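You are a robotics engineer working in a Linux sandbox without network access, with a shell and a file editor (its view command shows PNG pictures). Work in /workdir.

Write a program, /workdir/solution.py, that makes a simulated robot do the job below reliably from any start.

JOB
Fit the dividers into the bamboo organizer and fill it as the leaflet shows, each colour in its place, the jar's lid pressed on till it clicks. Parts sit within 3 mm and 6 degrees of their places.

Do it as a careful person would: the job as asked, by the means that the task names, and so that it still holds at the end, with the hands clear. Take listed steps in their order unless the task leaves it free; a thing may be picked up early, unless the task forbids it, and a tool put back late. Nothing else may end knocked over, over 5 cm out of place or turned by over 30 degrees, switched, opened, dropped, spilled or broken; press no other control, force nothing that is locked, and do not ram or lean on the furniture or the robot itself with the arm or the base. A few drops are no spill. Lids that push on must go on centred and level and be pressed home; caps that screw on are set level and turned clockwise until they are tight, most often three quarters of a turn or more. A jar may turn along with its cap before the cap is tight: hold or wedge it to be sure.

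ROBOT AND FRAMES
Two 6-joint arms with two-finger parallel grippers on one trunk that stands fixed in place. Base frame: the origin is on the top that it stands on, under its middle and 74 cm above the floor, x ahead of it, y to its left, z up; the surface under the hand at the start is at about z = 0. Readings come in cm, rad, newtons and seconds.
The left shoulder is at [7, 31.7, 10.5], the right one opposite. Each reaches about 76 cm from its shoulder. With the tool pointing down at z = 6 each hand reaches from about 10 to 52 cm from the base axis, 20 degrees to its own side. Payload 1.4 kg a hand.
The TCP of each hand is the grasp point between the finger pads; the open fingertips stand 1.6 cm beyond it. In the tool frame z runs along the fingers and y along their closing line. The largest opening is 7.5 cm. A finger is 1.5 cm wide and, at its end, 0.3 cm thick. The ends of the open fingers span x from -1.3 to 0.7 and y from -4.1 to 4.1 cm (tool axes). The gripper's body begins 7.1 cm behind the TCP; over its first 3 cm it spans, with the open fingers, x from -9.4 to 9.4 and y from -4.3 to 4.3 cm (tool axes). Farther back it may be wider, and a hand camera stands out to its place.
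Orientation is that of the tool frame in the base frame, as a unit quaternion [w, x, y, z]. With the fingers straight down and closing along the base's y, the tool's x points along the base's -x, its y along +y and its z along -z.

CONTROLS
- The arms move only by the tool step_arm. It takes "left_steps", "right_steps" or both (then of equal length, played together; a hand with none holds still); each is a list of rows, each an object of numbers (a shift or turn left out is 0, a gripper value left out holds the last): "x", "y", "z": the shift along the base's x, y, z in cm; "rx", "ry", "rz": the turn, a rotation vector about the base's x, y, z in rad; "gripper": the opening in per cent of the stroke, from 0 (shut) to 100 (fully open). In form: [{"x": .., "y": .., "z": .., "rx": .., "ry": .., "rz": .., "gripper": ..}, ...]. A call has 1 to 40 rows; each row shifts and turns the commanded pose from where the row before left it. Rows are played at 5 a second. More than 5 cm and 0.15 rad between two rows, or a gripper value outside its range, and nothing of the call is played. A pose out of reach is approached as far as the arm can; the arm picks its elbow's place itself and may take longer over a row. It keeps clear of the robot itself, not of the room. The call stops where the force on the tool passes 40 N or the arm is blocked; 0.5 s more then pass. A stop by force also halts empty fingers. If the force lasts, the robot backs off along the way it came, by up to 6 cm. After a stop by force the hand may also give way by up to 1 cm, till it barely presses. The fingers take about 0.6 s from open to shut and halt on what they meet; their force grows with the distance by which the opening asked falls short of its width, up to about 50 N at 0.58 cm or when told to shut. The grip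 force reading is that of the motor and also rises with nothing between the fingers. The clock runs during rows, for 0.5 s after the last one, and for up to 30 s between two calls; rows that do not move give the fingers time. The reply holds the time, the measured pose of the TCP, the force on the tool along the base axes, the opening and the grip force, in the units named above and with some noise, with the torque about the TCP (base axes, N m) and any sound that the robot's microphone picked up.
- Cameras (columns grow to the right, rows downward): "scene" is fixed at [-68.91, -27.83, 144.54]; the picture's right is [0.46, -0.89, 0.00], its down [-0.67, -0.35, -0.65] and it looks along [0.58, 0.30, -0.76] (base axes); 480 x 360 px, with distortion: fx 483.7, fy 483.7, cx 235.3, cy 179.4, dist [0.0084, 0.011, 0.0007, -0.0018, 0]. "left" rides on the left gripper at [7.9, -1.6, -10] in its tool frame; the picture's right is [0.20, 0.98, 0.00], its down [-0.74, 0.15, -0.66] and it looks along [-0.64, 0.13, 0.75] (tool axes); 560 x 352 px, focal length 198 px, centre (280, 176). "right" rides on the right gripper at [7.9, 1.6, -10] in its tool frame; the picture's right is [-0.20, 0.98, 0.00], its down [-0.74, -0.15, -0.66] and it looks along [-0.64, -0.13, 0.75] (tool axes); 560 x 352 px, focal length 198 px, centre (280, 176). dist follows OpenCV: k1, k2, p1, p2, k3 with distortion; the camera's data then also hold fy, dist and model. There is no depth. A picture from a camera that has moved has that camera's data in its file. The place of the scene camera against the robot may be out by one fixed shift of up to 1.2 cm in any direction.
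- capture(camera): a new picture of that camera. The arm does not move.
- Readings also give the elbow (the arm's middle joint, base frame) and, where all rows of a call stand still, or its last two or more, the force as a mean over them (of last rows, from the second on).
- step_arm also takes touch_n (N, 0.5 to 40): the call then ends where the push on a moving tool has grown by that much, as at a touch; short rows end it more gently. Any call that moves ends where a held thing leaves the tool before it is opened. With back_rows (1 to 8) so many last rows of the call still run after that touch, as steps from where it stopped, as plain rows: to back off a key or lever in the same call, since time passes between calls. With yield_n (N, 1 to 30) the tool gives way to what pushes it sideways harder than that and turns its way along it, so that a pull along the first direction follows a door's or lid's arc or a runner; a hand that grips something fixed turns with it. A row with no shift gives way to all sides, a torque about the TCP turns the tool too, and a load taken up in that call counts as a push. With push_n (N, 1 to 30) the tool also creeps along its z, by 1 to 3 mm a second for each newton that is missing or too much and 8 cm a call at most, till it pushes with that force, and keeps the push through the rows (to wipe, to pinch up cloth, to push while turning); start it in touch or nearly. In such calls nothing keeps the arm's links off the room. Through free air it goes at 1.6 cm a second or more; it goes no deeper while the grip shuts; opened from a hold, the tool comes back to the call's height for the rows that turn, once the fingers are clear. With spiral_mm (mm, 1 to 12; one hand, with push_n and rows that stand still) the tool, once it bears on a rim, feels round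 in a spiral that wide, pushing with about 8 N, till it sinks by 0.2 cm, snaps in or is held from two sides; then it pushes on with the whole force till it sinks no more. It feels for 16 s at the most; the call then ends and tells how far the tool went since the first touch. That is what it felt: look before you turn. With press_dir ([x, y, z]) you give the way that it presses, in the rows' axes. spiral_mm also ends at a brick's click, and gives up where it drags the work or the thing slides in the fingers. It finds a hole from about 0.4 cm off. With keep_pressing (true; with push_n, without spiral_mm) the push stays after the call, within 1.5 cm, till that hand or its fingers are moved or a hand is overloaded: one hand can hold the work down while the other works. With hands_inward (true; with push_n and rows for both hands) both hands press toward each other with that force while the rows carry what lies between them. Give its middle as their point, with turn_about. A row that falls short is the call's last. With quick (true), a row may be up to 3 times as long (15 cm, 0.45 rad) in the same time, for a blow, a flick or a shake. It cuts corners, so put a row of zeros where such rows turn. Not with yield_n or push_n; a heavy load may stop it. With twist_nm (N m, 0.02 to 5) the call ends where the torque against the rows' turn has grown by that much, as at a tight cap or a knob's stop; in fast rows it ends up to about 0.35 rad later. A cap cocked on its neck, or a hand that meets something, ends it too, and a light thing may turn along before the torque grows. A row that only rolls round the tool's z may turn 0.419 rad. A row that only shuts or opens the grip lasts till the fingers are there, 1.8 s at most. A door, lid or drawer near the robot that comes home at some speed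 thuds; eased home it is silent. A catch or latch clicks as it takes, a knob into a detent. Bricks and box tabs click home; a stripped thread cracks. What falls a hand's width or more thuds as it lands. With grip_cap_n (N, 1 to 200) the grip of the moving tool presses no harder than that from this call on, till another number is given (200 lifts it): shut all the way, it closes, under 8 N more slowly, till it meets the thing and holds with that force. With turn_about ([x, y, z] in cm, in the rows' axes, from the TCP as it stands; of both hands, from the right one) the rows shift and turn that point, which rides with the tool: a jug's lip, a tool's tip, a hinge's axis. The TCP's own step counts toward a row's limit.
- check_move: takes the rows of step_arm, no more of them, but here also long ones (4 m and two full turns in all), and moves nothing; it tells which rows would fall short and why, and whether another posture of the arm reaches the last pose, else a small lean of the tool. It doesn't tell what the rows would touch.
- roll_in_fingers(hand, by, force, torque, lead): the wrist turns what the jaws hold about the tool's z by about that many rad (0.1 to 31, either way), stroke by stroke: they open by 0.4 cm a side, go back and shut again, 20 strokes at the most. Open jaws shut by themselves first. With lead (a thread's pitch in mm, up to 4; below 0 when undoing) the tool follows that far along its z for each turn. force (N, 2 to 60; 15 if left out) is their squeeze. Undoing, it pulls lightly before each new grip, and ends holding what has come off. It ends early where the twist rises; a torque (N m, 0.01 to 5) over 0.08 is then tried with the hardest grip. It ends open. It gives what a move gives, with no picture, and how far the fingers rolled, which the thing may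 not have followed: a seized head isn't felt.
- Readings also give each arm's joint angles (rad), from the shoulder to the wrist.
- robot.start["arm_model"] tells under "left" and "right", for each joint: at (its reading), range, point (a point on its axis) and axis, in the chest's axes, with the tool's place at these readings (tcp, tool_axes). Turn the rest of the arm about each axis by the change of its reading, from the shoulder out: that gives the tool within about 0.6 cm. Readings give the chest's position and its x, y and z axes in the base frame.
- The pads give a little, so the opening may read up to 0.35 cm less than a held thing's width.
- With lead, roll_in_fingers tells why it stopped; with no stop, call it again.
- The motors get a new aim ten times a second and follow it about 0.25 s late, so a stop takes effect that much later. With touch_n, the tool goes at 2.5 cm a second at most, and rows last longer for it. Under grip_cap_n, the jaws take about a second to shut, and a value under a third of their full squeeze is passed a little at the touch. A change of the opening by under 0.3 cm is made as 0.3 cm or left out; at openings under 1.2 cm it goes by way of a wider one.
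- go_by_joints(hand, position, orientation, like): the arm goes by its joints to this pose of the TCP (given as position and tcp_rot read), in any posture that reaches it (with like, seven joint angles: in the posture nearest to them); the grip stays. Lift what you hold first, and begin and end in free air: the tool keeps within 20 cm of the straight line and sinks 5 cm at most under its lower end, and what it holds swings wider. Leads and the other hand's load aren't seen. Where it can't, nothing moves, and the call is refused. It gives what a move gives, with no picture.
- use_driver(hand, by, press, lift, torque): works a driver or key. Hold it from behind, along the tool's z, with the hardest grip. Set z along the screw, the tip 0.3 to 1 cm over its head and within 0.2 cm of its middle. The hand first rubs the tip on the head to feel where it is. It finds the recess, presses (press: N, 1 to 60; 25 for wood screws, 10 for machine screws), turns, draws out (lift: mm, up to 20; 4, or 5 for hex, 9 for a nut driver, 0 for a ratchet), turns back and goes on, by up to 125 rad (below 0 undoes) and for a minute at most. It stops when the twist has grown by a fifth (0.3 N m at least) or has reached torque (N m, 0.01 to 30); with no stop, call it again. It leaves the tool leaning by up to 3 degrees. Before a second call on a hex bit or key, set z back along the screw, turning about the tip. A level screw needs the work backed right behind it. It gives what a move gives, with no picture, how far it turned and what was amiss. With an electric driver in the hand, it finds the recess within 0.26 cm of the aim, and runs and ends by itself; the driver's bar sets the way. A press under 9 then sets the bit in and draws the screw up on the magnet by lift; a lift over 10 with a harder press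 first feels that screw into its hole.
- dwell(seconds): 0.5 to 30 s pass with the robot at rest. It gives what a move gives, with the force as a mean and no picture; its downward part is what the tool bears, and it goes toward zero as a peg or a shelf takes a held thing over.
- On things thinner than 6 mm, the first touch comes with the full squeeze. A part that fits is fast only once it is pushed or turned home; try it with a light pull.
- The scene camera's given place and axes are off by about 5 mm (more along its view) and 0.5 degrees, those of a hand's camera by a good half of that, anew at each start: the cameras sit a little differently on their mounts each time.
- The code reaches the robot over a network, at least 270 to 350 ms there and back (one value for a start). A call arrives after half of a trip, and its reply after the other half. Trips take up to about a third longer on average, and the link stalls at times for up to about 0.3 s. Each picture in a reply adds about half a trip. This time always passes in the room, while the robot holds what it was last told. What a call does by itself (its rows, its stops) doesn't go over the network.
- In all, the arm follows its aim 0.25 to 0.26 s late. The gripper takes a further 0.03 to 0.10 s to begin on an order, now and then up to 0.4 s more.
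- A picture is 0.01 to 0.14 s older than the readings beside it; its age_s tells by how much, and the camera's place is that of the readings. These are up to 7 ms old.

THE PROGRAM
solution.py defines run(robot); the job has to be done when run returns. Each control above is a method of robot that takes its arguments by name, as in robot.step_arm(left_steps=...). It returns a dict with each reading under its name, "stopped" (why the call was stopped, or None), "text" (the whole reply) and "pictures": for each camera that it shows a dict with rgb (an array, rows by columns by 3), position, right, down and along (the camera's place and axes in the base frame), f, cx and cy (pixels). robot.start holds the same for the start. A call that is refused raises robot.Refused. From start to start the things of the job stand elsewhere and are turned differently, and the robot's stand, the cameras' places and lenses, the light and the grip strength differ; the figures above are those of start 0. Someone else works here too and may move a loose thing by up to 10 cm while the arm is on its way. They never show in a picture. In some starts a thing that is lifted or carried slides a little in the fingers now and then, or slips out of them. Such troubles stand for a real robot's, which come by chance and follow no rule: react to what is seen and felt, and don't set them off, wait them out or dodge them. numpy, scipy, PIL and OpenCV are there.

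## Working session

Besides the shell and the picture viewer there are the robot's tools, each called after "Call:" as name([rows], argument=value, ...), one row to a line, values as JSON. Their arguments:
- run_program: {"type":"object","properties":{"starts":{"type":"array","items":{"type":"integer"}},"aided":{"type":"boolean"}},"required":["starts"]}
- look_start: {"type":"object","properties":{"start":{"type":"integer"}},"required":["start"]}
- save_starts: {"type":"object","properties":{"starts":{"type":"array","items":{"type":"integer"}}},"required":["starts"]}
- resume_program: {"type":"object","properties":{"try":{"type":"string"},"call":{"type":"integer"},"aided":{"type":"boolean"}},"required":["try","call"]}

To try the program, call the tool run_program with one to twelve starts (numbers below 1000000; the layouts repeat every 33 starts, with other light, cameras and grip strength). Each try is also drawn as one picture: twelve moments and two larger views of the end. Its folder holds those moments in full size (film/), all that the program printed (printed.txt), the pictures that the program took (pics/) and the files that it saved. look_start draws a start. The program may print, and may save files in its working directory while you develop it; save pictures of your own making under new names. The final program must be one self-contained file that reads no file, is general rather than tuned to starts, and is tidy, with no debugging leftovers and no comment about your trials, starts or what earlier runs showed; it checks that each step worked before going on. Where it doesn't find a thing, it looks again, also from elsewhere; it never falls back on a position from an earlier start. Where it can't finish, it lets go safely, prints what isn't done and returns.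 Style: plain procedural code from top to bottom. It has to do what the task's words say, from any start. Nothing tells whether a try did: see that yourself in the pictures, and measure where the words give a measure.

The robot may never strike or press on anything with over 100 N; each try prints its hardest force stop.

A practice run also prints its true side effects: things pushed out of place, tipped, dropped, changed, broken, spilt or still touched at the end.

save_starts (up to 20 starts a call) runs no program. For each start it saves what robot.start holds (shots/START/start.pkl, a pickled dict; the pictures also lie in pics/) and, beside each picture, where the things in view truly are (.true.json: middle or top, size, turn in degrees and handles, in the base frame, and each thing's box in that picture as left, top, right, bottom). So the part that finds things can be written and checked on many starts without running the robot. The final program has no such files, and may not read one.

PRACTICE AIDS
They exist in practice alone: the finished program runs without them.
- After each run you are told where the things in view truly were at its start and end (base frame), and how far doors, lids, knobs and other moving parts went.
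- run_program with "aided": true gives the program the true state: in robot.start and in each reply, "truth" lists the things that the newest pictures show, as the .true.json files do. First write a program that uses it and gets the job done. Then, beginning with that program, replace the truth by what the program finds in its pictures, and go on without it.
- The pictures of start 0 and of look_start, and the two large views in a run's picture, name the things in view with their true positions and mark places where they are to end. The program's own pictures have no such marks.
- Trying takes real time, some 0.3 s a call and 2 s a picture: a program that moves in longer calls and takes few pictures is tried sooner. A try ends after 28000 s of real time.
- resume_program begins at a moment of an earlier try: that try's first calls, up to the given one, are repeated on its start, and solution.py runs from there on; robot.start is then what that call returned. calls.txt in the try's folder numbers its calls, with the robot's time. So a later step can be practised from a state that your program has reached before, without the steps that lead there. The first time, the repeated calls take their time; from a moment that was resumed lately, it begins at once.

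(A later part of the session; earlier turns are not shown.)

```bash
cd /workdir; cat src/c_filter.py src/d_vision.py
```

```text
# ---------------------------------------------------------------- estimates

EXACT = np.zeros(6)
HAND_SPREAD = np.repeat([0.13, 0.3 * DEG], 3)
JOINT_ERROR_SPREAD = np.array([0.7, 0.9, 1.0, 4.0, 1.5, 2.0]) * DEG


def start_estimates(start):
    """Set up the joints' errors and a frame for each part of the arm and each shape."""
    names = ['base', 'hand', 'camera', *SHAPES]
    S.frames = {name: SimpleNamespace(parent=None, local=np.eye(4), at=slice(6 * k + 6, 6 * k + 12))
                for k, name in enumerate(names)}
    S.joint_error = np.zeros(6)
    S.covariance = np.diag(np.r_[JOINT_ERROR_SPREAD ** 2, np.zeros(6 * len(names))])
    S.known, S.lost, S.held = [], set(), None
    S.tries, S.random = 0, np.random.default_rng(0)
    S.mount = inverse(read_pose(start)) @ camera_pose(start['pictures']['left'])
    set_frame('base', None, np.eye(4), [2.0] * 3 + [0.8 * DEG] * 3)
    set_frame('hand', 'arm', np.eye(4), HAND_SPREAD)
    set_frame('camera', 'hand', S.mount, [0.25] * 3 + [0.35 * DEG] * 3)
    for finger in FINGERS:
        set_frame(finger, 'hand', np.eye(4), EXACT)
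    set_frame('arm base', None, pose(*ARM_BASE), EXACT)
    set_frame('right hand', None, pose(*start['right_position']), EXACT)
    for divider, y in SLOTS.items():
        set_frame(divider, 'rack', pose(0, y, SLOT_FLOOR), [0.1, 0.04, 0.01, 0.01, 0.001, 0.003])
    # In the middle of the work space the fingertips are read right to some millimetres.
    S.reading = tool_pose(40, 24, 8, 0, 0)
    note_reading(S.reading)
    hold_to('hand', None, S.reading, [0.6] * 3 + [1.0] * 3)
    note_reply(start)
    S.aim = S.reading


def read_pose(reply):
    T = pose(*reply['left_position'])
    T[:3, :3] = Rotation.from_quat(np.roll(reply['left_tcp_rot'], -1)).as_matrix()
    return T


def camera_pose(picture):
    T = pose(*picture['position'])
    axes = np.array([picture['right'], picture['down'], picture['along']]).T
    T[:3, :3] = Rotation.from_matrix(axes).as_matrix()
    return T


def note_reply(reply):
    S.reply = reply
    S.opening = reply['left_opening']
    for finger, side in zip(FINGERS, (-1, 1)):
        S.frames[finger].local = pose(y=side * S.opening / 2)
    note_reading(read_pose(reply))


def note_reading(reading):
    """Take in a new pose reading. The farther the hand went, the less its error is known."""
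    kept = np.exp(-apart(S.reading, reading) / 30)
    hand = S.frames['hand']
    hand.local = from_twist(kept * to_twist(hand.local))
    S.covariance[hand.at] *= kept
    S.covariance[:, hand.at] *= kept
    loosen('hand', np.sqrt(1 - kept ** 2) * HAND_SPREAD)
    S.reading, S.joints = reading, joints_for(reading)
    work_out_arm()


def work_out_arm():
    S.arm = links_of(S.joints + S.joint_error)[-1]
    S.screws = joint_screws(S.joints + S.joint_error)


def place_of(name):
    """The estimated pose of a frame in the base frame."""
    if name is None:
        return np.eye(4)
    if name == 'arm':
        return S.frames['base'].local @ S.arm
    return place_of(S.frames[name].parent) @ S.frames[name].local


def relative(name, other):
    return inverse(place_of(other)) @ place_of(name)


def sensitivity(name, other=None):
    """How the pose of a frame against another, in its own axes, depends on the state."""
    rows = np.zeros((6, len(S.covariance)))
    for link, sign in ((name, 1), (other, -1)):
        while link is not None:
            if link == 'arm':
                rows[:, :6] += sign * adjoint(place_of('base')) @ S.screws
                link = 'base'
            rows[:, S.frames[link].at] += sign * adjoint(place_of(link))
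            link = S.frames[link].parent
    return adjoint(inverse(place_of(name))) @ rows


def uncertainty(name, other=None):
    rows = sensitivity(name, other)
    return rows @ S.covariance @ rows.T


def set_frame(name, parent, local, spread):
    """Start a frame anew at this pose, independent of all that was known of it."""
    frame = S.frames[name]
    frame.parent, frame.local = parent, np.array(local)
    S.covariance[frame.at] = 0
    S.covariance[:, frame.at] = 0
    loosen(name, spread)


def loosen(name, spread, axes=np.eye(4)):
    """Allow for a frame having moved by this much, along axes that are given in it."""
    at, change = S.frames[name].at, adjoint(axes) * spread
    S.covariance[at, at] += change @ change.T


def loosen_on_table(name, shift, turn):
    """Allow for a thing having slid and turned on its support."""
    upright = inverse(place_of(name))
    upright[:3, 3] = 0
    loosen(name, [shift, shift, 0.005, 5e-4, 5e-4, turn], upright)


def attach(name, parent):
    """From now on the frame rides with this parent."""
    frame = S.frames[name]
    change = np.eye(len(S.covariance))
    change[frame.at] = sensitivity(name, parent)
    frame.local, frame.parent = relative(name, parent), parent
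    S.covariance = change @ S.covariance @ change.T


def update(name, other, information, twist):
    """Take in that a frame lies off by this twist against another."""
    rows = sensitivity(name, other)
    spread = S.covariance @ rows.T
    gain = spread @ np.linalg.solve(np.eye(6) + information @ rows @ spread, information)
    S.covariance = S.covariance - gain @ spread.T
    S.covariance = (S.covariance + S.covariance.T) / 2
    change = gain @ twist
    S.joint_error = S.joint_error + change[:6]
    work_out_arm()
    for frame in S.frames.values():
        frame.local = frame.local @ from_twist(change[frame.at])


def hold_to(name, other, target, spread):
    """Take in that a frame lies at this pose against another, within the spread."""
    update(name, other, np.diag(1 / np.square(spread)), to_twist(inverse(relative(name, other)) @ target))


def riding_with(name):
    """A known thing and all that rides with it."""
    return [name] + [rider for other in S.known if S.frames[other].parent == name
                     for rider in riding_with(other)]


# ---------------------------------------------------------------- pictures


EDGE_WEIGHT = 0.2
GRIPPER_BODY = np.array([(x, y, z) for x, z in ((1.4, -6.2), (3, -10)) for y in (-5.2, 5.2)])


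def project(view, points):
    """Pixels of points given in the camera's frame."""
    return view.focal * points[..., :2] / np.maximum(points[..., 2:], 0.5) + view.centre


def rays_through(view, pixels):
    rays = np.concatenate([(pixels - view.centre) / view.focal, np.ones_like(pixels[..., :1])], -1)
    return rays @ place_of('camera')[:3, :3].T


def sample(image, pixels):
    """The image at these pixels, interpolated. Outside of it the values are 0."""
    flat = pixels.reshape(-1, pixels.shape[-2], 2).astype(np.float32)
    return cv2.remap(image, flat, None, cv2.INTER_LINEAR).reshape(pixels.shape[:-1] + image.shape[2:])


def colour_features(rgb):
    """Redness, blueness and brightness against the colour of the table."""
    light = np.log((rgb + 6) / (S.table_colour + 6))
    red, green, blue = np.moveaxis(light, -1, 0)
    return np.stack([red - green, blue - green, light.max(-1)], -1).astype(np.float32)


def colour_likelihoods(features):
    """For each colour, how well each pixel agrees with it."""
    likely = []
    for mean, spread in np.float32(list(COLOURS.values())):
        distance = np.square((features - mean) / spread) @ np.ones(3, np.float32)
        likely.append(1 / (spread.prod() * np.square(np.square(1 + distance / 6))))
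    return np.array(likely)


def make_view(picture):
    rgb = picture['rgb'].astype(np.float32)
    features = colour_features(cv2.GaussianBlur(rgb, (0, 0), 0.6))
    view = SimpleNamespace(rgb=rgb, features=features, likely=colour_likelihoods(features), shares={},
                           focal=picture['f'],
                           centre=np.array([picture['cx'], picture['cy']]) - 0.5,
                           reading=camera_pose(picture) @ inverse(S.mount))
    tone = np.sqrt(cv2.GaussianBlur(rgb, (0, 0), 0.7) / S.table_colour.astype(np.float32))
    view.slopes = [cv2.Scharr(tone, -1, *order) / 32 for order in ((1, 0), (0, 1))]
    return view


def clear_of_hand(view, fingers):
    """The part of the picture that neither the gripper's body nor these fingers hide."""
    clear = np.zeros(view.rgb.shape[:2], np.float32)
    clear[2:-2, 2:-2] = 1
    outlines = [carry(relative('hand', 'camera'), GRIPPER_BODY)]
    for finger in fingers:
        outlines += np.split(carry(relative(finger, 'camera'), SHAPES[finger].corners), 2)
    for outline in outlines:
        hull = cv2.convexHull(project(view, outline).round().astype(np.int32))
        cv2.fillConvexPoly(clear, hull, 0)
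        cv2.polylines(clear, [hull], True, 0, 5)
    return clear


def cast(rays, names):
    """What the camera's rays meet first: its depth, its colour and its face's normal."""
    origin = place_of('camera')[:3, 3]
    depth = np.where(rays[:, 2] < -0.01, -origin[2] / np.minimum(rays[:, 2], -0.01), 1e4) + 0.01
    colour = np.zeros(len(rays), int)
    normal = np.tile([0.0, 0.0, 1.0], (len(rays), 1))
    for name in names:
        model, T = SHAPES[name], place_of(name)
        start, along = (origin - T[:3, 3]) @ T[:3, :3], rays @ T[:3, :3] + 1e-12
        ends = (model.middle + np.array([[-1], [1]]) * model.half - start)[:, None] / along
        near = np.flatnonzero(ends.min(0).max(-1) <= ends.max(0).min(-1))
        if not len(near):
            continue
        slope = np.einsum('nk,pfk->npf', along[near], model.planes[..., :3], optimize=True) + 1e-14
        reach = -(model.planes[..., :3] @ start + model.planes[..., 3]) / slope
        entries = np.where(slope < 0, reach, -np.inf)
        entry = entries.max(-1)
        entry[(entry > np.where(slope > 0, reach, np.inf).min(-1)) | (entry < 0)] = np.inf
        part = entry.argmin(1)
        first = np.flatnonzero(entry.min(1) < depth[near])
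        hit, part = near[first], part[first]
        depth[hit], colour[hit] = entry[first, part], model.colours[part]
        normal[hit] = model.planes[part, entries[first, part].argmax(-1), :3] @ T[:3, :3].T
    return depth, colour, normal


def visible_edges(view, names, spacing=3.0):
    """Points on the edges of these things that should show, in the first thing's frame.

    Each comes with its pixel, the picture's normal that points out of the thing, the
    colours on its two sides and the way its pixel moves with the first thing's twist.
    """
    to_camera = relative(names[0], 'camera')
    points, tangents = [], []
    for name in names:
        edges, eye = SHAPES[name].edges, relative('camera', name)[:3, 3]
        facing = (edges[:, 2:] * (eye - edges[:, :1])).sum(-1) > 0
        sharp = (edges[:, 2] * edges[:, 3]).sum(-1) < 0.85
        edges = edges[(facing[:, 0] != facing[:, 1]) | (facing[:, 0] & sharp)]
        span, sight = edges[:, 1] - edges[:, 0], edges[:, :2].mean(1) - eye
        length = view.focal * norm(np.cross(span, unit(sight))) / np.maximum(norm(sight), 6)
        ends = np.cumsum(length / spacing)
        marks = np.arange(0.5, ends[-1]) if len(ends) else np.zeros(0)
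        k = np.searchsorted(ends, marks)
        share = 1 - (ends[k] - marks) * spacing / length[k]
        T = relative(name, names[0])
        points.append(carry(T, edges[k, 0] + share[:, None] * span[k]))
        tangents.append(unit(span[k]) @ T[:3, :3].T)
    points, tangents = np.vstack(points), np.vstack(tangents)
    seen = carry(to_camera, points)
    pixels = project(view, seen)
    keep = (seen[:, 2] > 2) & (sample(view.clear, np.vstack([pixels, [0, 0]]))[:-1] > 0.99)
    points, tangents, seen, pixels = points[keep], tangents[keep], seen[keep], pixels[keep]

    along = unit(project(view, seen + 0.01 * tangents @ to_camera[:3, :3].T) - pixels)
    normals = along[:, ::-1] * [1, -1]
    sides = np.vstack([pixels - 0.02 * normals, pixels + 0.02 * normals])
    depth, colour, face = (np.array(np.split(found, 2))
                           for found in cast(rays_through(view, sides), {*S.known, *names}))
    miss = np.abs(depth - seen[:, 2])
    flip = np.where(miss.max(0) < 0.08, colour[1] > colour[0], miss[1] < miss[0])
    normals[flip] *= -1
    colour[:, flip] = colour[::-1, flip]
    crease = ((face[0] * face[1]).sum(-1) < 0.85) | (miss.max(0) > 0.3)
    shows = (miss.min(0) < 0.08) & (depth.min(0) > seen[:, 2] - 0.08) & (
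        (colour[0] != colour[1]) | crease & (colour[0] != COLOUR_NAMES.index('black')))

    slope = np.zeros((len(points), 2, 3))
    slope[:, 0, 0] = slope[:, 1, 1] = 1
    slope[:, :, 2] = -seen[:, :2] / seen[:, 2:]
    slope = view.focal / seen[:, 2, None, None] * slope @ to_camera[:3, :3]
    motion = np.concatenate([slope, np.cross(points[:, None], slope)], -1)
    return SimpleNamespace(points=points[shows], pixels=pixels[shows], normals=normals[shows],
                           inner=colour[0, shows], outer=colour[1, shows], motion=motion[shows])


def edges_after(view, names, twist):
    """The visible edges if these things were moved together by the first one's twist."""
    move = place_of(names[0]) @ from_twist(twist) @ inverse(place_of(names[0]))
    before = {name: S.frames[name].local for name in names if S.frames[name].parent not in names}
    for name, local in before.items():
        S.frames[name].local = local @ inverse(place_of(name)) @ move @ place_of(name)
    edges = visible_edges(view, names)
    for name, local in before.items():
        S.frames[name].local = local
    return edges


def colour_share(view, inner, outer):
    """How likely each pixel is to show one colour rather than the other or the background."""
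    if (inner, outer) not in view.shares:
        rivals = {outer, 2} if inner == 1 else {outer, 0, 1, 2} - {inner}
        total = view.likely[inner] + sum(view.likely[rival] for rival in rivals) + 0.3
        view.shares[inner, outer] = view.likely[inner] / total
    return view.shares[inner, outer]


def colour_step(view, edges, pixels, reach):
    """How clearly each edge's own colour ends at these pixels, from -1 to 1."""
    step = np.zeros(pixels.shape[:-1], np.float32)
    for inner, outer in set(zip(edges.inner, edges.outer)):
        own = (edges.inner == inner) & (edges.outer == outer)
        share, offset = colour_share(view, inner, outer), reach * edges.normals[own]
        step[:, own] = sample(share, pixels[:, own] - offset) - sample(share, pixels[:, own] + offset)
    return step


def search_outline(view, edges, prior):
    """The twist, among those that the prior allows, that best fits the colours' outline."""
    outline = np.flatnonzero(edges.inner != edges.outer)
    outline = outline[::1 + len(outline) // 200]
    edges = SimpleNamespace(**{key: value[outline] for key, value in vars(edges).items()})
    metric = np.einsum('nik,nil->kl', edges.motion, edges.motion) / len(outline)
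    random = np.random.default_rng(0)
    best = np.zeros((1, 6))
    for size in (40, 10, 6, 3):
        spread = np.linalg.cholesky(inverse(inverse(2 * prior) + metric / size ** 2))
        draws = np.vstack([best, np.resize(best, (600, 6)) + random.normal(size=(600, 6)) @ spread.T])
        pixels = edges.pixels + np.einsum('nik,mk->mni', edges.motion, draws, optimize=True)
        clear = sample(view.clear, pixels)
        step = sum(colour_step(view, edges, pixels, reach) for reach in (2, 4, 7)) / 3
        score = (step * clear + 0.15 * (1 - clear)).mean(1)
        best = draws[np.argsort(0.004 * (draws @ inverse(prior) * draws).sum(1) - score)[:6]]
    return best[0]


def edge_peaks(view, edges, reach):
    """The clearest steps in the picture along each edge's normal: where, and how clear."""
    steps = np.arange(-reach - 0.5, reach + 0.6, 0.5)
    pixels = edges.pixels + steps[:, None, None] * edges.normals
    along = edges.normals[:, ::-1] * [1, -1]
    slope = sum(sample(view.slopes[k], pixels + side * along) * edges.normals[:, k, None]
                for k in (0, 1) for side in (-1, 0, 1)) / 3
    strength = norm(slope) * (sample(view.clear, pixels) > 0.99)
    fitting = np.where(edges.inner == edges.outer, 0.6,
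                       0.3 + np.clip(colour_step(view, edges, pixels, 2), -0.25, 0.7))
    before, at, after = strength[:-2], strength[1:-1], strength[2:]
    clearness = fitting[1:-1] * at ** 2 / (at ** 2 + 0.025 ** 2) * ((at >= before) & (at > after))
    offsets = steps[1:-1, None] + 0.25 * (after - before) / np.maximum(2 * at - before - after, 1e-9)
    order = np.argsort(-clearness, 0)[:4]
    return np.take_along_axis(offsets, order, 0), np.take_along_axis(clearness, order, 0)


def pull_to_peaks(rows, offsets, clearness, prior, twists, scales):
    """Let each twist settle on the peaks. Gives the best one with its normal equations."""
    for scale in scales:
        left = offsets - (twists @ rows.T)[:, None]
        near = clearness * np.exp(-0.5 * np.minimum(np.square(left / scale), 50))
        total = near.sum(1) + 0.08
        information = np.einsum('mn,nk,nl->mkl', EDGE_WEIGHT * near.sum(1) / total / scale ** 2,
                                rows, rows, optimize=True)
        pull = EDGE_WEIGHT * (near * offsets).sum(1) / total / scale ** 2 @ rows
        score = EDGE_WEIGHT * np.log(total).sum(1) - 0.5 * (twists @ inverse(prior) * twists).sum(1)
        twists = np.linalg.solve(information + inverse(prior), pull[..., None])[..., 0]
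    k = score.argmax()
    return twists[k], information[k], pull[k], near[k].max(0), score[k] + 1.5 * EDGE_WEIGHT * len(rows)


def fit(view, names):
    """Fit these things, as one rigid body, to the picture. The estimates stay as they are.

    Gives the twist of the first thing, its information matrix, how unlikely it was, the
    evidence for it, the shares of the outline and of the creases that were found and the
    outline's length in pixels. Gives None if too little shows.
    """
    prior = uncertainty(names[0], 'camera') + 1e-10 * np.eye(6)
    twist, random = np.zeros(6), np.random.default_rng(0)
    edges = visible_edges(view, names)
    if len(edges.points) < 10:
        return None
    doubt = np.sqrt(np.einsum('nik,kl,nil->n', edges.motion, prior, edges.motion).mean())
    if doubt > 4 and (edges.inner != edges.outer).sum() >= 8:
        twist = search_outline(view, edges, prior)
    for reach, starts in [(12, 60)] * int(doubt > 2) + [(6, 30), (2.5, 1)]:
        if twist.any():
            edges = edges_after(view, names, twist)
        if len(edges.points) < 10:
            return None
        offsets, clearness = edge_peaks(view, edges, reach)
        rows = np.einsum('ni,nik->nk', edges.normals, edges.motion)
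        spread = inverse(inverse(2 * prior) + rows.T @ rows / len(rows) / (reach / 5) ** 2)
        twists = twist + random.normal(size=(starts, 6)) @ np.linalg.cholesky(spread).T
        twists[0] = twist
        scales = np.geomspace(max(reach / 4, 1), 0.7, 7)
        twist, information, pull, found, score = pull_to_peaks(rows, offsets + rows @ twist, clearness,
                                                               prior, twists, scales)
    outline = edges.inner != edges.outer
    return SimpleNamespace(twist=np.linalg.solve(information + 1e-4 * inverse(prior), pull),
                           information=information, length=3 * outline.sum(), score=score,
                           surprise=twist @ np.linalg.solve(prior, twist),
                           share=(found[outline] > 0.1).sum() / max(outline.sum(), 1),
                           creases=(found[~outline] > 0.1).sum() / max((~outline).sum(), 1))
```

```bash
cd /workdir; cat src/e_seeing.py src/f_ways.py
```

```text
# ---------------------------------------------------------------- finding and following things

LOOSE_THINGS = ['organizer', 'rack', 'stand', 'jar', 'lid', *POLISHES, *LIPSTICKS]
WOOD = {COLOUR_NAMES.index(colour) for colour in ('bamboo', 'pale', 'brown')}


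def colour_of_table(pictures):
    """The commonest colour near the arm's base, where the pictures show mostly table."""
    pixels = np.vstack([picture['rgb'][:130:4, ::4].reshape(-1, 3) for picture in pictures]) + 6.0
    colour = np.median(pixels, 0)
    for tolerance in (0.3, 0.15, 0.08, 0.05):
        red, green, blue = np.log(pixels / colour).T
        alike = (np.maximum(abs(red - green), abs(blue - green)) < tolerance) & (abs(green) < 0.5)
        colour = np.median(pixels[alike], 0)
    return colour - 6


def recall(view):
    """Put the estimated hand where it was when the picture was taken."""
    note_reading(view.reading)
    view.clear = clear_of_hand(view, FINGERS)


def corners_of(names):
    """The corners of these things, in the first one's frame."""
    return np.vstack([carry(relative(name, names[0]), SHAPES[name].corners) for name in names])


def paint_outline(canvas, pixels, value):
    cv2.fillConvexPoly(canvas, cv2.convexHull(np.int32(pixels.clip(-3e3, 3e3) * 16)), value, shift=4)


def unexplained(view, names):
    """The part of the picture that neither the hand nor these things cover."""
    free = np.uint8(view.clear)
    for name in names:
        paint_outline(free, project(view, carry(relative(name, 'camera'), SHAPES[name].corners)), 0)
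    return cv2.erode(free, np.ones((3, 3)))


def blobs_of(view, names, explained):
    """The largest patches with the colours of these things that no other thing explains."""
    colours = {colour for name in names for colour in SHAPES[name].colours} - {COLOUR_NAMES.index('black')}
    colours |= WOOD if colours & WOOD else set()
    free = unexplained(view, [other for other in explained if colours & set(SHAPES[other].colours)
                              or other == 'leaflet' and colours & WOOD])
    mask = free * (view.likely[list(colours)].sum(0) > 0.5 * view.likely.sum(0) + 0.3)
    mask = cv2.morphologyEx(cv2.morphologyEx(mask, cv2.MORPH_OPEN, np.ones((3, 3))),
                            cv2.MORPH_CLOSE, np.ones((3, 3)))
    _, labels, stats, _ = cv2.connectedComponentsWithStats(mask)
    largest = [k + 1 for k in np.argsort(-stats[1:, cv2.CC_STAT_AREA])[:4]
               if stats[k + 1, cv2.CC_STAT_AREA] > 50]
    return [cv2.findNonZero(np.uint8(labels == k))[:, 0].astype(float) for k in largest], free


def best_draw(score, seeds, spread, stages):
    """Search at random for the values with the highest score, in ever narrower stages."""
    random = np.random.default_rng(0)
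    for width, count in stages:
        steps = random.normal(size=(count, len(spread))) * spread * width
        draws = np.vstack([seeds, np.resize(seeds, steps.shape) + steps])
        scores = score(draws)
        seeds = draws[np.argsort(-scores)[:count // 25]]
    return seeds[0], scores.max()


def match_blob(view, blob, free, corners, rest):
    """The pose on the table whose outline best covers the blob, and how well it does."""
    scale = min(1.0, 50 / np.ptp(blob, axis=0).max())
    free = cv2.resize(free, None, fx=scale, fy=scale, interpolation=cv2.INTER_NEAREST)
    patch = np.zeros_like(free)
    paint_outline(patch, blob * scale, 1)
    patch &= free
    corners = carry(rest, corners)
    corners = corners[ConvexHull(corners).vertices]
    eye, ray = place_of('camera')[:3, 3], rays_through(view, blob.mean(0))
    middle = eye + ray * (corners[:, 2].mean() - eye[2]) / min(ray[2], -0.05)
    size = norm(corners[:, :2]).max()
    doubt = np.sqrt(uncertainty('camera')[3:, 3:].trace()) * norm(middle - eye) / 2

    def overlap(pixels):
        canvas = np.zeros_like(free)
        paint_outline(canvas, pixels * scale, 1)
        return cv2.countNonZero(canvas & patch) / cv2.countNonZero(canvas & free | patch)

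    def score(draws):
        outlines = project(view, carry(inverse(place_of('camera')) @ pose(*draws.T), corners))
        return np.array([overlap(pixels) for pixels in outlines]) - 0.01 * np.square(draws[:, 2] / doubt)

    best, match = best_draw(score, [[*middle[:2], 0, 0]], [size + 1, size + 1, doubt, 3],
                            [(0.4, 400), (0.2, 200), (0.08, 150), (0.03, 80)])
    return pose(*best * [1, 1, 0, 1]) @ rest, match


def match_tops(view, name):
    """Poses on the table where the picture, redrawn from above, shows this white thing's top."""
    model, cell = SHAPES[name], 0.25
    top = 2 * model.half[2]
    grid = np.dstack(np.meshgrid(np.arange(-15, 70, cell), np.arange(-35, 65, cell), top))
    pixels = project(view, carry(inverse(place_of('camera')), grid))
    whiteness = view.features[..., 2] - 2 * abs(view.features[..., :2]).sum(-1)
    plan = sample(whiteness.clip(-0.8, 0.8) * view.clear, pixels)
    plan += np.random.default_rng(0).normal(0, 0.05, plan.shape).astype(np.float32)
    size = int(model.half.max() / cell) + 5
    patch = np.dstack(np.meshgrid(*[np.arange(-size, size + 1) * cell] * 2, top - 0.05))
    matches = []
    for yaw in np.arange(0, 180, 10 if name == 'stand' else 180) * DEG:
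        points = carry(pose(yaw=-yaw), patch)
        heights = np.einsum('yxk,pfk->yxpf', points, model.planes[..., :3]) + model.planes[..., 3]
        gap = heights.max(-1).min(-1)
        counts = (abs(points[..., :2]) < model.half[:2]).all(-1) if name == 'stand' else gap < 0.9
        match = cv2.matchTemplate(plan, np.float32(gap < 0), cv2.TM_CCOEFF_NORMED, mask=np.uint8(counts))
        for _ in range(3):
            _, score, _, (column, row) = cv2.minMaxLoc(match)
            matches.append((pose(*grid[row + size, column + size, :2], 0, yaw), score))
            cv2.circle(match, (column, row), size, 0, -1)
    return [match for match in matches if match[1] > 0.62]


def find_leaflet(views):
    """Find the leaflet as the sheet that covers most of the cream paper in the pictures."""
    across, up = combinations(np.linspace(-20.5, 20.5, 16), np.linspace(0.02, 0.98, 13))
    points = np.c_[14 * up, across, 26.5 * up]
    S.known = [name for name in S.known if name != 'leaflet']
    others = np.vstack([carry(place_of(name), SHAPES[name].middle + SHAPES[name].half * [(1, 1, 0), (1, -1, 0),
                                                                                         (-1, 1, 0), (-1, -1, 0)])
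                        for name in S.known])
    cameras, votes = [], []
    for view in views:
        recall(view)
        cameras.append(inverse(place_of('camera')))
        redness, _, brightness = cv2.split(view.features)
        paper = np.minimum((redness - 0.015) / 0.03, brightness / 0.15).clip(-0.7, 1)
        paper = cv2.morphologyEx(paper, cv2.MORPH_CLOSE, np.ones((9, 9)))
        votes.append(cv2.blur(paper * unexplained(view, S.known), (9, 9)))

    def score(draws):
        places, total = pose(*draws[:, :2].T, 0, draws[:, 2]), 0
        for view, camera, vote in zip(views, cameras, votes):
            poses = camera @ places
            seen = carry(poses, points)
            facing = (poses[:, :3, 3] * (poses[:, :3, :3] @ [0.88, 0, -0.47])).sum(-1).clip(0)
            total += facing * (sample(vote, project(view, seen)) / seen[..., 2].clip(22) ** 3).sum(1)
        inside = ([7, 21] - abs(carry(inverse(places), others)[..., :2] - [7, 0])).min(-1).max(-1)
        return total * np.exp(-0.1 * inside.clip(0))

    best, match = best_draw(score, [[55, 10, 0]], [25, 25, 1.5],
                            [(1, 4000), (0.15, 2000), (0.06, 800), (0.02, 400)])
    if match > 0.02:
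        set_frame('leaflet', None, pose(*best[:2], 0, best[2]), EXACT)
        S.known.append('leaflet')
    TRACE('leaflet', best, match, None)


def find(view, name):
    """Look for a thing, with what rides on it, anywhere on the table. Tells if it is found."""
    names = riding_with(name) if name in S.known or name != 'rack' else ['rack', *DIVIDERS]
    others = [other for other in S.known if other not in names]
    missed = name in S.lost or name not in S.known
    if name in ('stand', 'lid'):
        matches = match_tops(view, name) if missed else []
    else:
        blobs, free = blobs_of(view, names, others if missed else S.known)
        corners = corners_of(names)[48 if name in LIPSTICKS else 0:]
        matches = [match_blob(view, blob, free, corners, np.eye(4)) for blob in blobs]
        matches = [match for match in matches if match[1] > 0.65]
    core = SHAPES[name].middle + SHAPES[name].half * np.vstack([np.eye(3), -np.eye(3)]) * 0.6
    matches = [(place, score) for place, score in matches if norm(place[:2, 3] - ARM_BASE) < 90 and
               clearance(place[None], np.c_[core, np.zeros(6)], others + ROBOT_PARTS, 0)[0] > 0]
    frame = S.frames[name]
    before = frame.parent, frame.local, S.covariance.copy()
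    places = [place for place, _ in sorted(matches, key=lambda match: -match[1])[:3]]
    if name == 'rack' and name not in S.known:
        places += [place @ pose(yaw=np.pi) for place in places]
    elif name in ('organizer', 'rack') and name in S.known:
        places = [place @ pose(yaw=np.pi * ((inverse(place) @ frame.local)[0, 0] < 0)) for place in places]
    fits = []
    for place in places:
        set_frame(name, None, place, EXACT)
        loosen_on_table(name, 0.8, 0.1)
        result = fit(view, names)
        TRACE(name, 0, result, place)
        boxy = name in ('stand', 'rack') or name == 'organizer' and name in S.known
        if agrees(result, 0.75) and (not boxy or result.creases > 0.6 and result.length > 8 * SHAPES[name].half.sum()):
            fits.append((result, place))
    if not fits:
        frame.parent, frame.local, S.covariance = before
        return False
    result, place = max(fits, key=lambda pair: pair[0].share + pair[0].creases)
    set_frame(name, None, place, EXACT)
    loosen_on_table(name, 20, 1)
    update(name, 'camera', 0.1 * result.information, result.twist)
    S.known += [other for other in names if other not in S.known]
    S.lost.discard(name)
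    TRACE('found', name, before[1], None)
    return True


def turn_organizer_right(views):
    """Tell the organizer's two ends apart by which way round its grooves fit the pictures."""
    frame, found = S.frames['organizer'], []
    for _ in range(2):
        found.append(0)
        for view in views:
            recall(view)
            result = fit(view, ['organizer'])
            found[-1] += result.creases * result.length if result else 0
        frame.local = frame.local @ pose(yaw=np.pi)
    TRACE('flip', found, None, None)
    if found[1] > found[0]:
        set_frame('organizer', None, frame.local @ pose(yaw=np.pi), [0.2, 0.2, 0.005, 5e-4, 5e-4, 0.01])


def TRACE(*a):
    pass


def agrees(result, share=0.6):
    return result is not None and result.length >= 40 and result.share > share


def allow_for_moving(name):
    """Allow for a thing having slid in the fingers, in its slot or on the table."""
    if name == S.held:
        loosen(name, [0.4, 0.02, 0.4, 0.004, 0.07, 0.004], relative('hand', name) @ PADS)
    elif name in DIVIDERS and S.frames[name].parent:
        loosen(name, [0.5, 0.05, 0.5, 0.01, 0.06, 0.005])
    else:
        loosen_on_table(name, 0.7, 0.08)


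def fit_if_moved(view, name, result):
    """A clearly better fit that allows for a thing having moved, or else the given one."""
    frame = S.frames[name]
    local, covariance = frame.local, S.covariance
    best, bar = (result, local, covariance), max(result.score + 2.4 if result else 0, 2.5)
    for swing in np.arange(-48, 49, 8) * DEG if name == S.held and not agrees(result, 0.7) else [0]:
        frame.local, S.covariance = PADS @ pose(pitch=swing) @ inverse(PADS) @ local, covariance.copy()
        allow_for_moving(name)
        wider = fit(view, riding_with(name))
        if agrees(wider, 0.65) and wider.score > bar:
            if wider.surprise > 12 and name != S.held:
                loosen_on_table(name, 5, 0.5)
            best, bar = (wider, frame.local, S.covariance), wider.score
    result, frame.local, S.covariance = best
    return result


def follow(view, name):
    """Update a thing from the picture. If its place is seen to be empty, it counts as lost."""
    result = fit(view, riding_with(name))
    if name == S.held or agrees(result, -1) and (result.share < 0.75 or result.surprise > 20):
        result = fit_if_moved(view, name, result)
    TRACE('follow', name, result, None)
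    if agrees(result):
        update(name, 'camera', result.information, result.twist)
        view.seen.add(name)
        S.lost.discard(name)
    elif result and result.share < 0.4 and result.length > 70:
        S.lost.add(name)


def observe(view, closely=(), sought=LOOSE_THINGS):
    """Take in a picture: the camera's pose, the things that show, and those that moved."""
    recall(view)
    view.seen = set()
    resting = [name for name in S.known if name not in {*S.lost, *riding_with('hand'), 'leaflet'}]
    result = fit(view, resting) if resting else None
    if agrees(result, 0.7) and result.surprise < 70:
        update(resting[0], 'camera', 0.1 * result.information, result.twist)
    for name in S.known:
        if S.frames[name].parent in (None, 'hand') and name != 'leaflet' or name in closely:
            follow(view, name)
    for name in sought:
        may_have_moved = name in POLISHES + LIPSTICKS + ['jar'] and S.frames[name].parent is None
        missed = name not in S.known or name in S.lost and name != S.held
        if (missed or may_have_moved and name not in view.seen) and find(view, name):
            follow(view, name)


def fit_fingers(view):
    """Learn from the outline of the empty fingers how the camera sits on the hand."""
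    view.clear = clear_of_hand(view, [])
    result = fit(view, FINGERS)
    if agrees(result, 0.7):
        update(FINGERS[0], 'camera', 0.3 * result.information, result.twist)
    TRACE('fingers', 0, result, S.frames['camera'].local)


# ---------------------------------------------------------------- clearance and free ways

FAR = 2.0
HAND_BALLS = np.array([(x, y, z, 2.4) for x in (-7, -1.6) for y in (-2.6, 2.6) for z in (-9.3, -13)] +
                      [(-4.3, 0, -10, 3), (4, -1, -11, 2), (8.7, -1.7, -11, 2.1),
                       (-4.4, 0, -17, 5), (-4.4, 0, -23, 5)])


def skin_of(name, frame):
    """Points on a thing and on what rides with it, as balls without radius in this frame."""
    points = np.vstack([carry(relative(part, frame), SHAPES[part].skin) for part in riding_with(name)])
    return np.c_[points, np.zeros(len(points))]


def hand_balls(opening):
    """Balls that cover the hand at this opening, in the tool's frame."""
    points = np.vstack([np.vstack([SHAPES[finger].corners, SHAPES[finger].skin]) + [0, side * opening / 2, 0]
                        for finger, side in zip(FINGERS, (-1, 1))])
    return np.vstack([HAND_BALLS, np.c_[points, np.zeros(len(points))]])


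def moving_balls():
    """Balls that cover the hand as it is now, and what it holds."""
    return np.vstack([hand_balls(S.opening), skin_of(S.held, 'hand')]) if S.held else hand_balls(S.opening)


def obstacles(leaving_out=None):
    left_out = riding_with(leaving_out) if leaving_out else []
    return [name for name in S.known + ROBOT_PARTS if name not in left_out]


def clearance(tools, balls, names, caution=1.5):
    """The least gap between balls that ride with each pose and the table or these things."""
    points = carry(tools, balls[:, :3])
    radii = np.broadcast_to(balls[:, 3], points.shape[:-1])
    gaps = np.minimum(points[..., 2] - radii, FAR)
    low, high = (points - radii[..., None]).min(1), (points + radii[..., None]).max(1)
    for name in names:
        model, T = SHAPES[name], place_of(name)
        margin = caution if name == 'leaflet' else 0
        middle, half = carry(T, model.middle)[0], abs(T[:3, :3]) @ model.half + FAR + margin
        close = np.flatnonzero(((low < middle + half) & (high > middle - half)).all(-1))
        local = (points[close] - T[:3, 3]) @ T[:3, :3]
        outside = norm(np.maximum(abs(local - model.middle) - model.half, 0))
        rows, columns = np.nonzero(outside - radii[close] < FAR + margin)
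        heights = local[rows, columns] @ model.planes[..., :3].transpose(0, 2, 1) + model.planes[:, None, :, 3]
        gap = np.maximum(heights.max(-1).min(0), np.where(outside > 0, outside, -np.inf)[rows, columns])
        at = close[rows], columns
        gaps[at] = np.minimum(gaps[at], gap - radii[at] - margin)
    return gaps.min(1)


def joints_reaching(tools):
    """Joint readings that bring the true tool to these poses, and their room to the limits."""
    joints = joints_for(inverse(place_of('base')) @ tools @ inverse(S.frames['hand'].local))
    return joints - S.joint_error, np.minimum(room_of(joints), room_of(joints - S.joint_error))


def true_tools(joints):
    return place_of('base') @ links_of(joints + S.joint_error)[-1] @ S.frames['hand'].local


def strain(tools):
    """A cost for poses near the limits of the arm. It is infinite beyond them."""
    room = joints_reaching(tools)[1]
    return np.where(room > 0.05, 6 * np.exp(-room.clip(0) / 0.08), np.inf)


def crowding(tools, costs, balls, names):
    """The costs with a share added for small gaps. Each cost has its poses in the last axis."""
    costs, usable = costs.copy(), np.isfinite(costs)
    if usable.any():
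        gaps = clearance(tools[usable].reshape(-1, 4, 4), balls, names).reshape(usable.sum(), -1).min(1)
        costs[usable] += np.where(gaps > 0.12, 6 * np.exp(-gaps.clip(0) / 0.3), np.inf)
    return costs


def shortest_way(states, weights, free):
    """The shortest free way over the states from the first to the second one, or None."""
    gaps = norm((states[:, None] - states) * weights)
    by_way_of = np.full(gaps.shape, np.inf)
    by_way_of[0, 0], ways = 0, {}
    for _ in range(2500):
        a, b = np.unravel_index((by_way_of + 1.3 * gaps[1]).argmin(), gaps.shape)
        cost, by_way_of[a, b] = by_way_of[a, b], np.inf
        if not np.isfinite(cost):
            break
        if a == b or free(np.linspace(states[a], states[b], int(gaps[a, b] / 1.2) + 2)):
            ways[b] = ways.get(a, []) + [states[b]]
            if b == 1:
                return np.array(ways[b])
            by_way_of[b] = cost + gaps[b] + 2
            by_way_of[:, list(ways)] = np.inf
    return None


def way_to(goal):
    """Joint readings on a free way for the hand, and what it holds, to this pose."""
    target, room = joints_reaching(goal)
    if room < 0.01:
        raise Trouble('a pose is out of reach')
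    ends = np.array([place_of('hand'), goal])
    balls, names = moving_balls(), obstacles(S.held)
    end_gaps = clearance(ends, balls, names)
    upright = relative(S.held, 'hand')[:3, 2] if S.held else np.zeros(3)
    lowest = min(0.85, (ends[:, 2, :3] @ upright).min() - 0.05)

    def clear(tools):
        needed = np.min([gap - 0.1 + 0.3 * apart(end, tools) for end, gap in zip(ends, end_gaps)], 0)
        return (clearance(tools, balls, names) > np.minimum(needed, 1.5)) & (tools[:, 2, :3] @ upright > lowest)

    states = np.array([S.joints, target])
    if clear(true_tools(np.linspace(*states, int(apart(*ends) / 1.2) + 3))).all():
        return states
    blend = S.random.uniform(-0.6, 1.6, (900, 1)).clip(0, 1)
    joints = S.joints + blend * (target - S.joints)
    up, out, aside, swing = S.random.uniform([0, -9, -0.12, -0.1], [11, 3, 0.12, 0.45], (900, 4)).T
    tools, radial = true_tools(joints), pose(yaw=-joints[:, 0])
    places = tools[:, :3, 3] + (radial @ pose(out, 30 * aside, up))[:, :3, 3]
    tools = radial @ pose(pitch=-swing) @ inverse(radial) @ tools
    tools[:, :3, 3] = places
    steps = np.array([1.5, 3, 5])[:, None]
    tools = np.vstack([*ends @ pose(z=-steps), *raised(ends, steps), tools])
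    joints, room = joints_reaching(tools)
    joints, tools = joints[room > 0.08], tools[room > 0.08]
    states = np.vstack([states, joints[clear(tools)][:200]])
    way = shortest_way(states, [35, 30, 22, 20, 18, 12], lambda line: clear(true_tools(line)).all())
    if way is None:
        raise Trouble('there is no free way')
    return way
```

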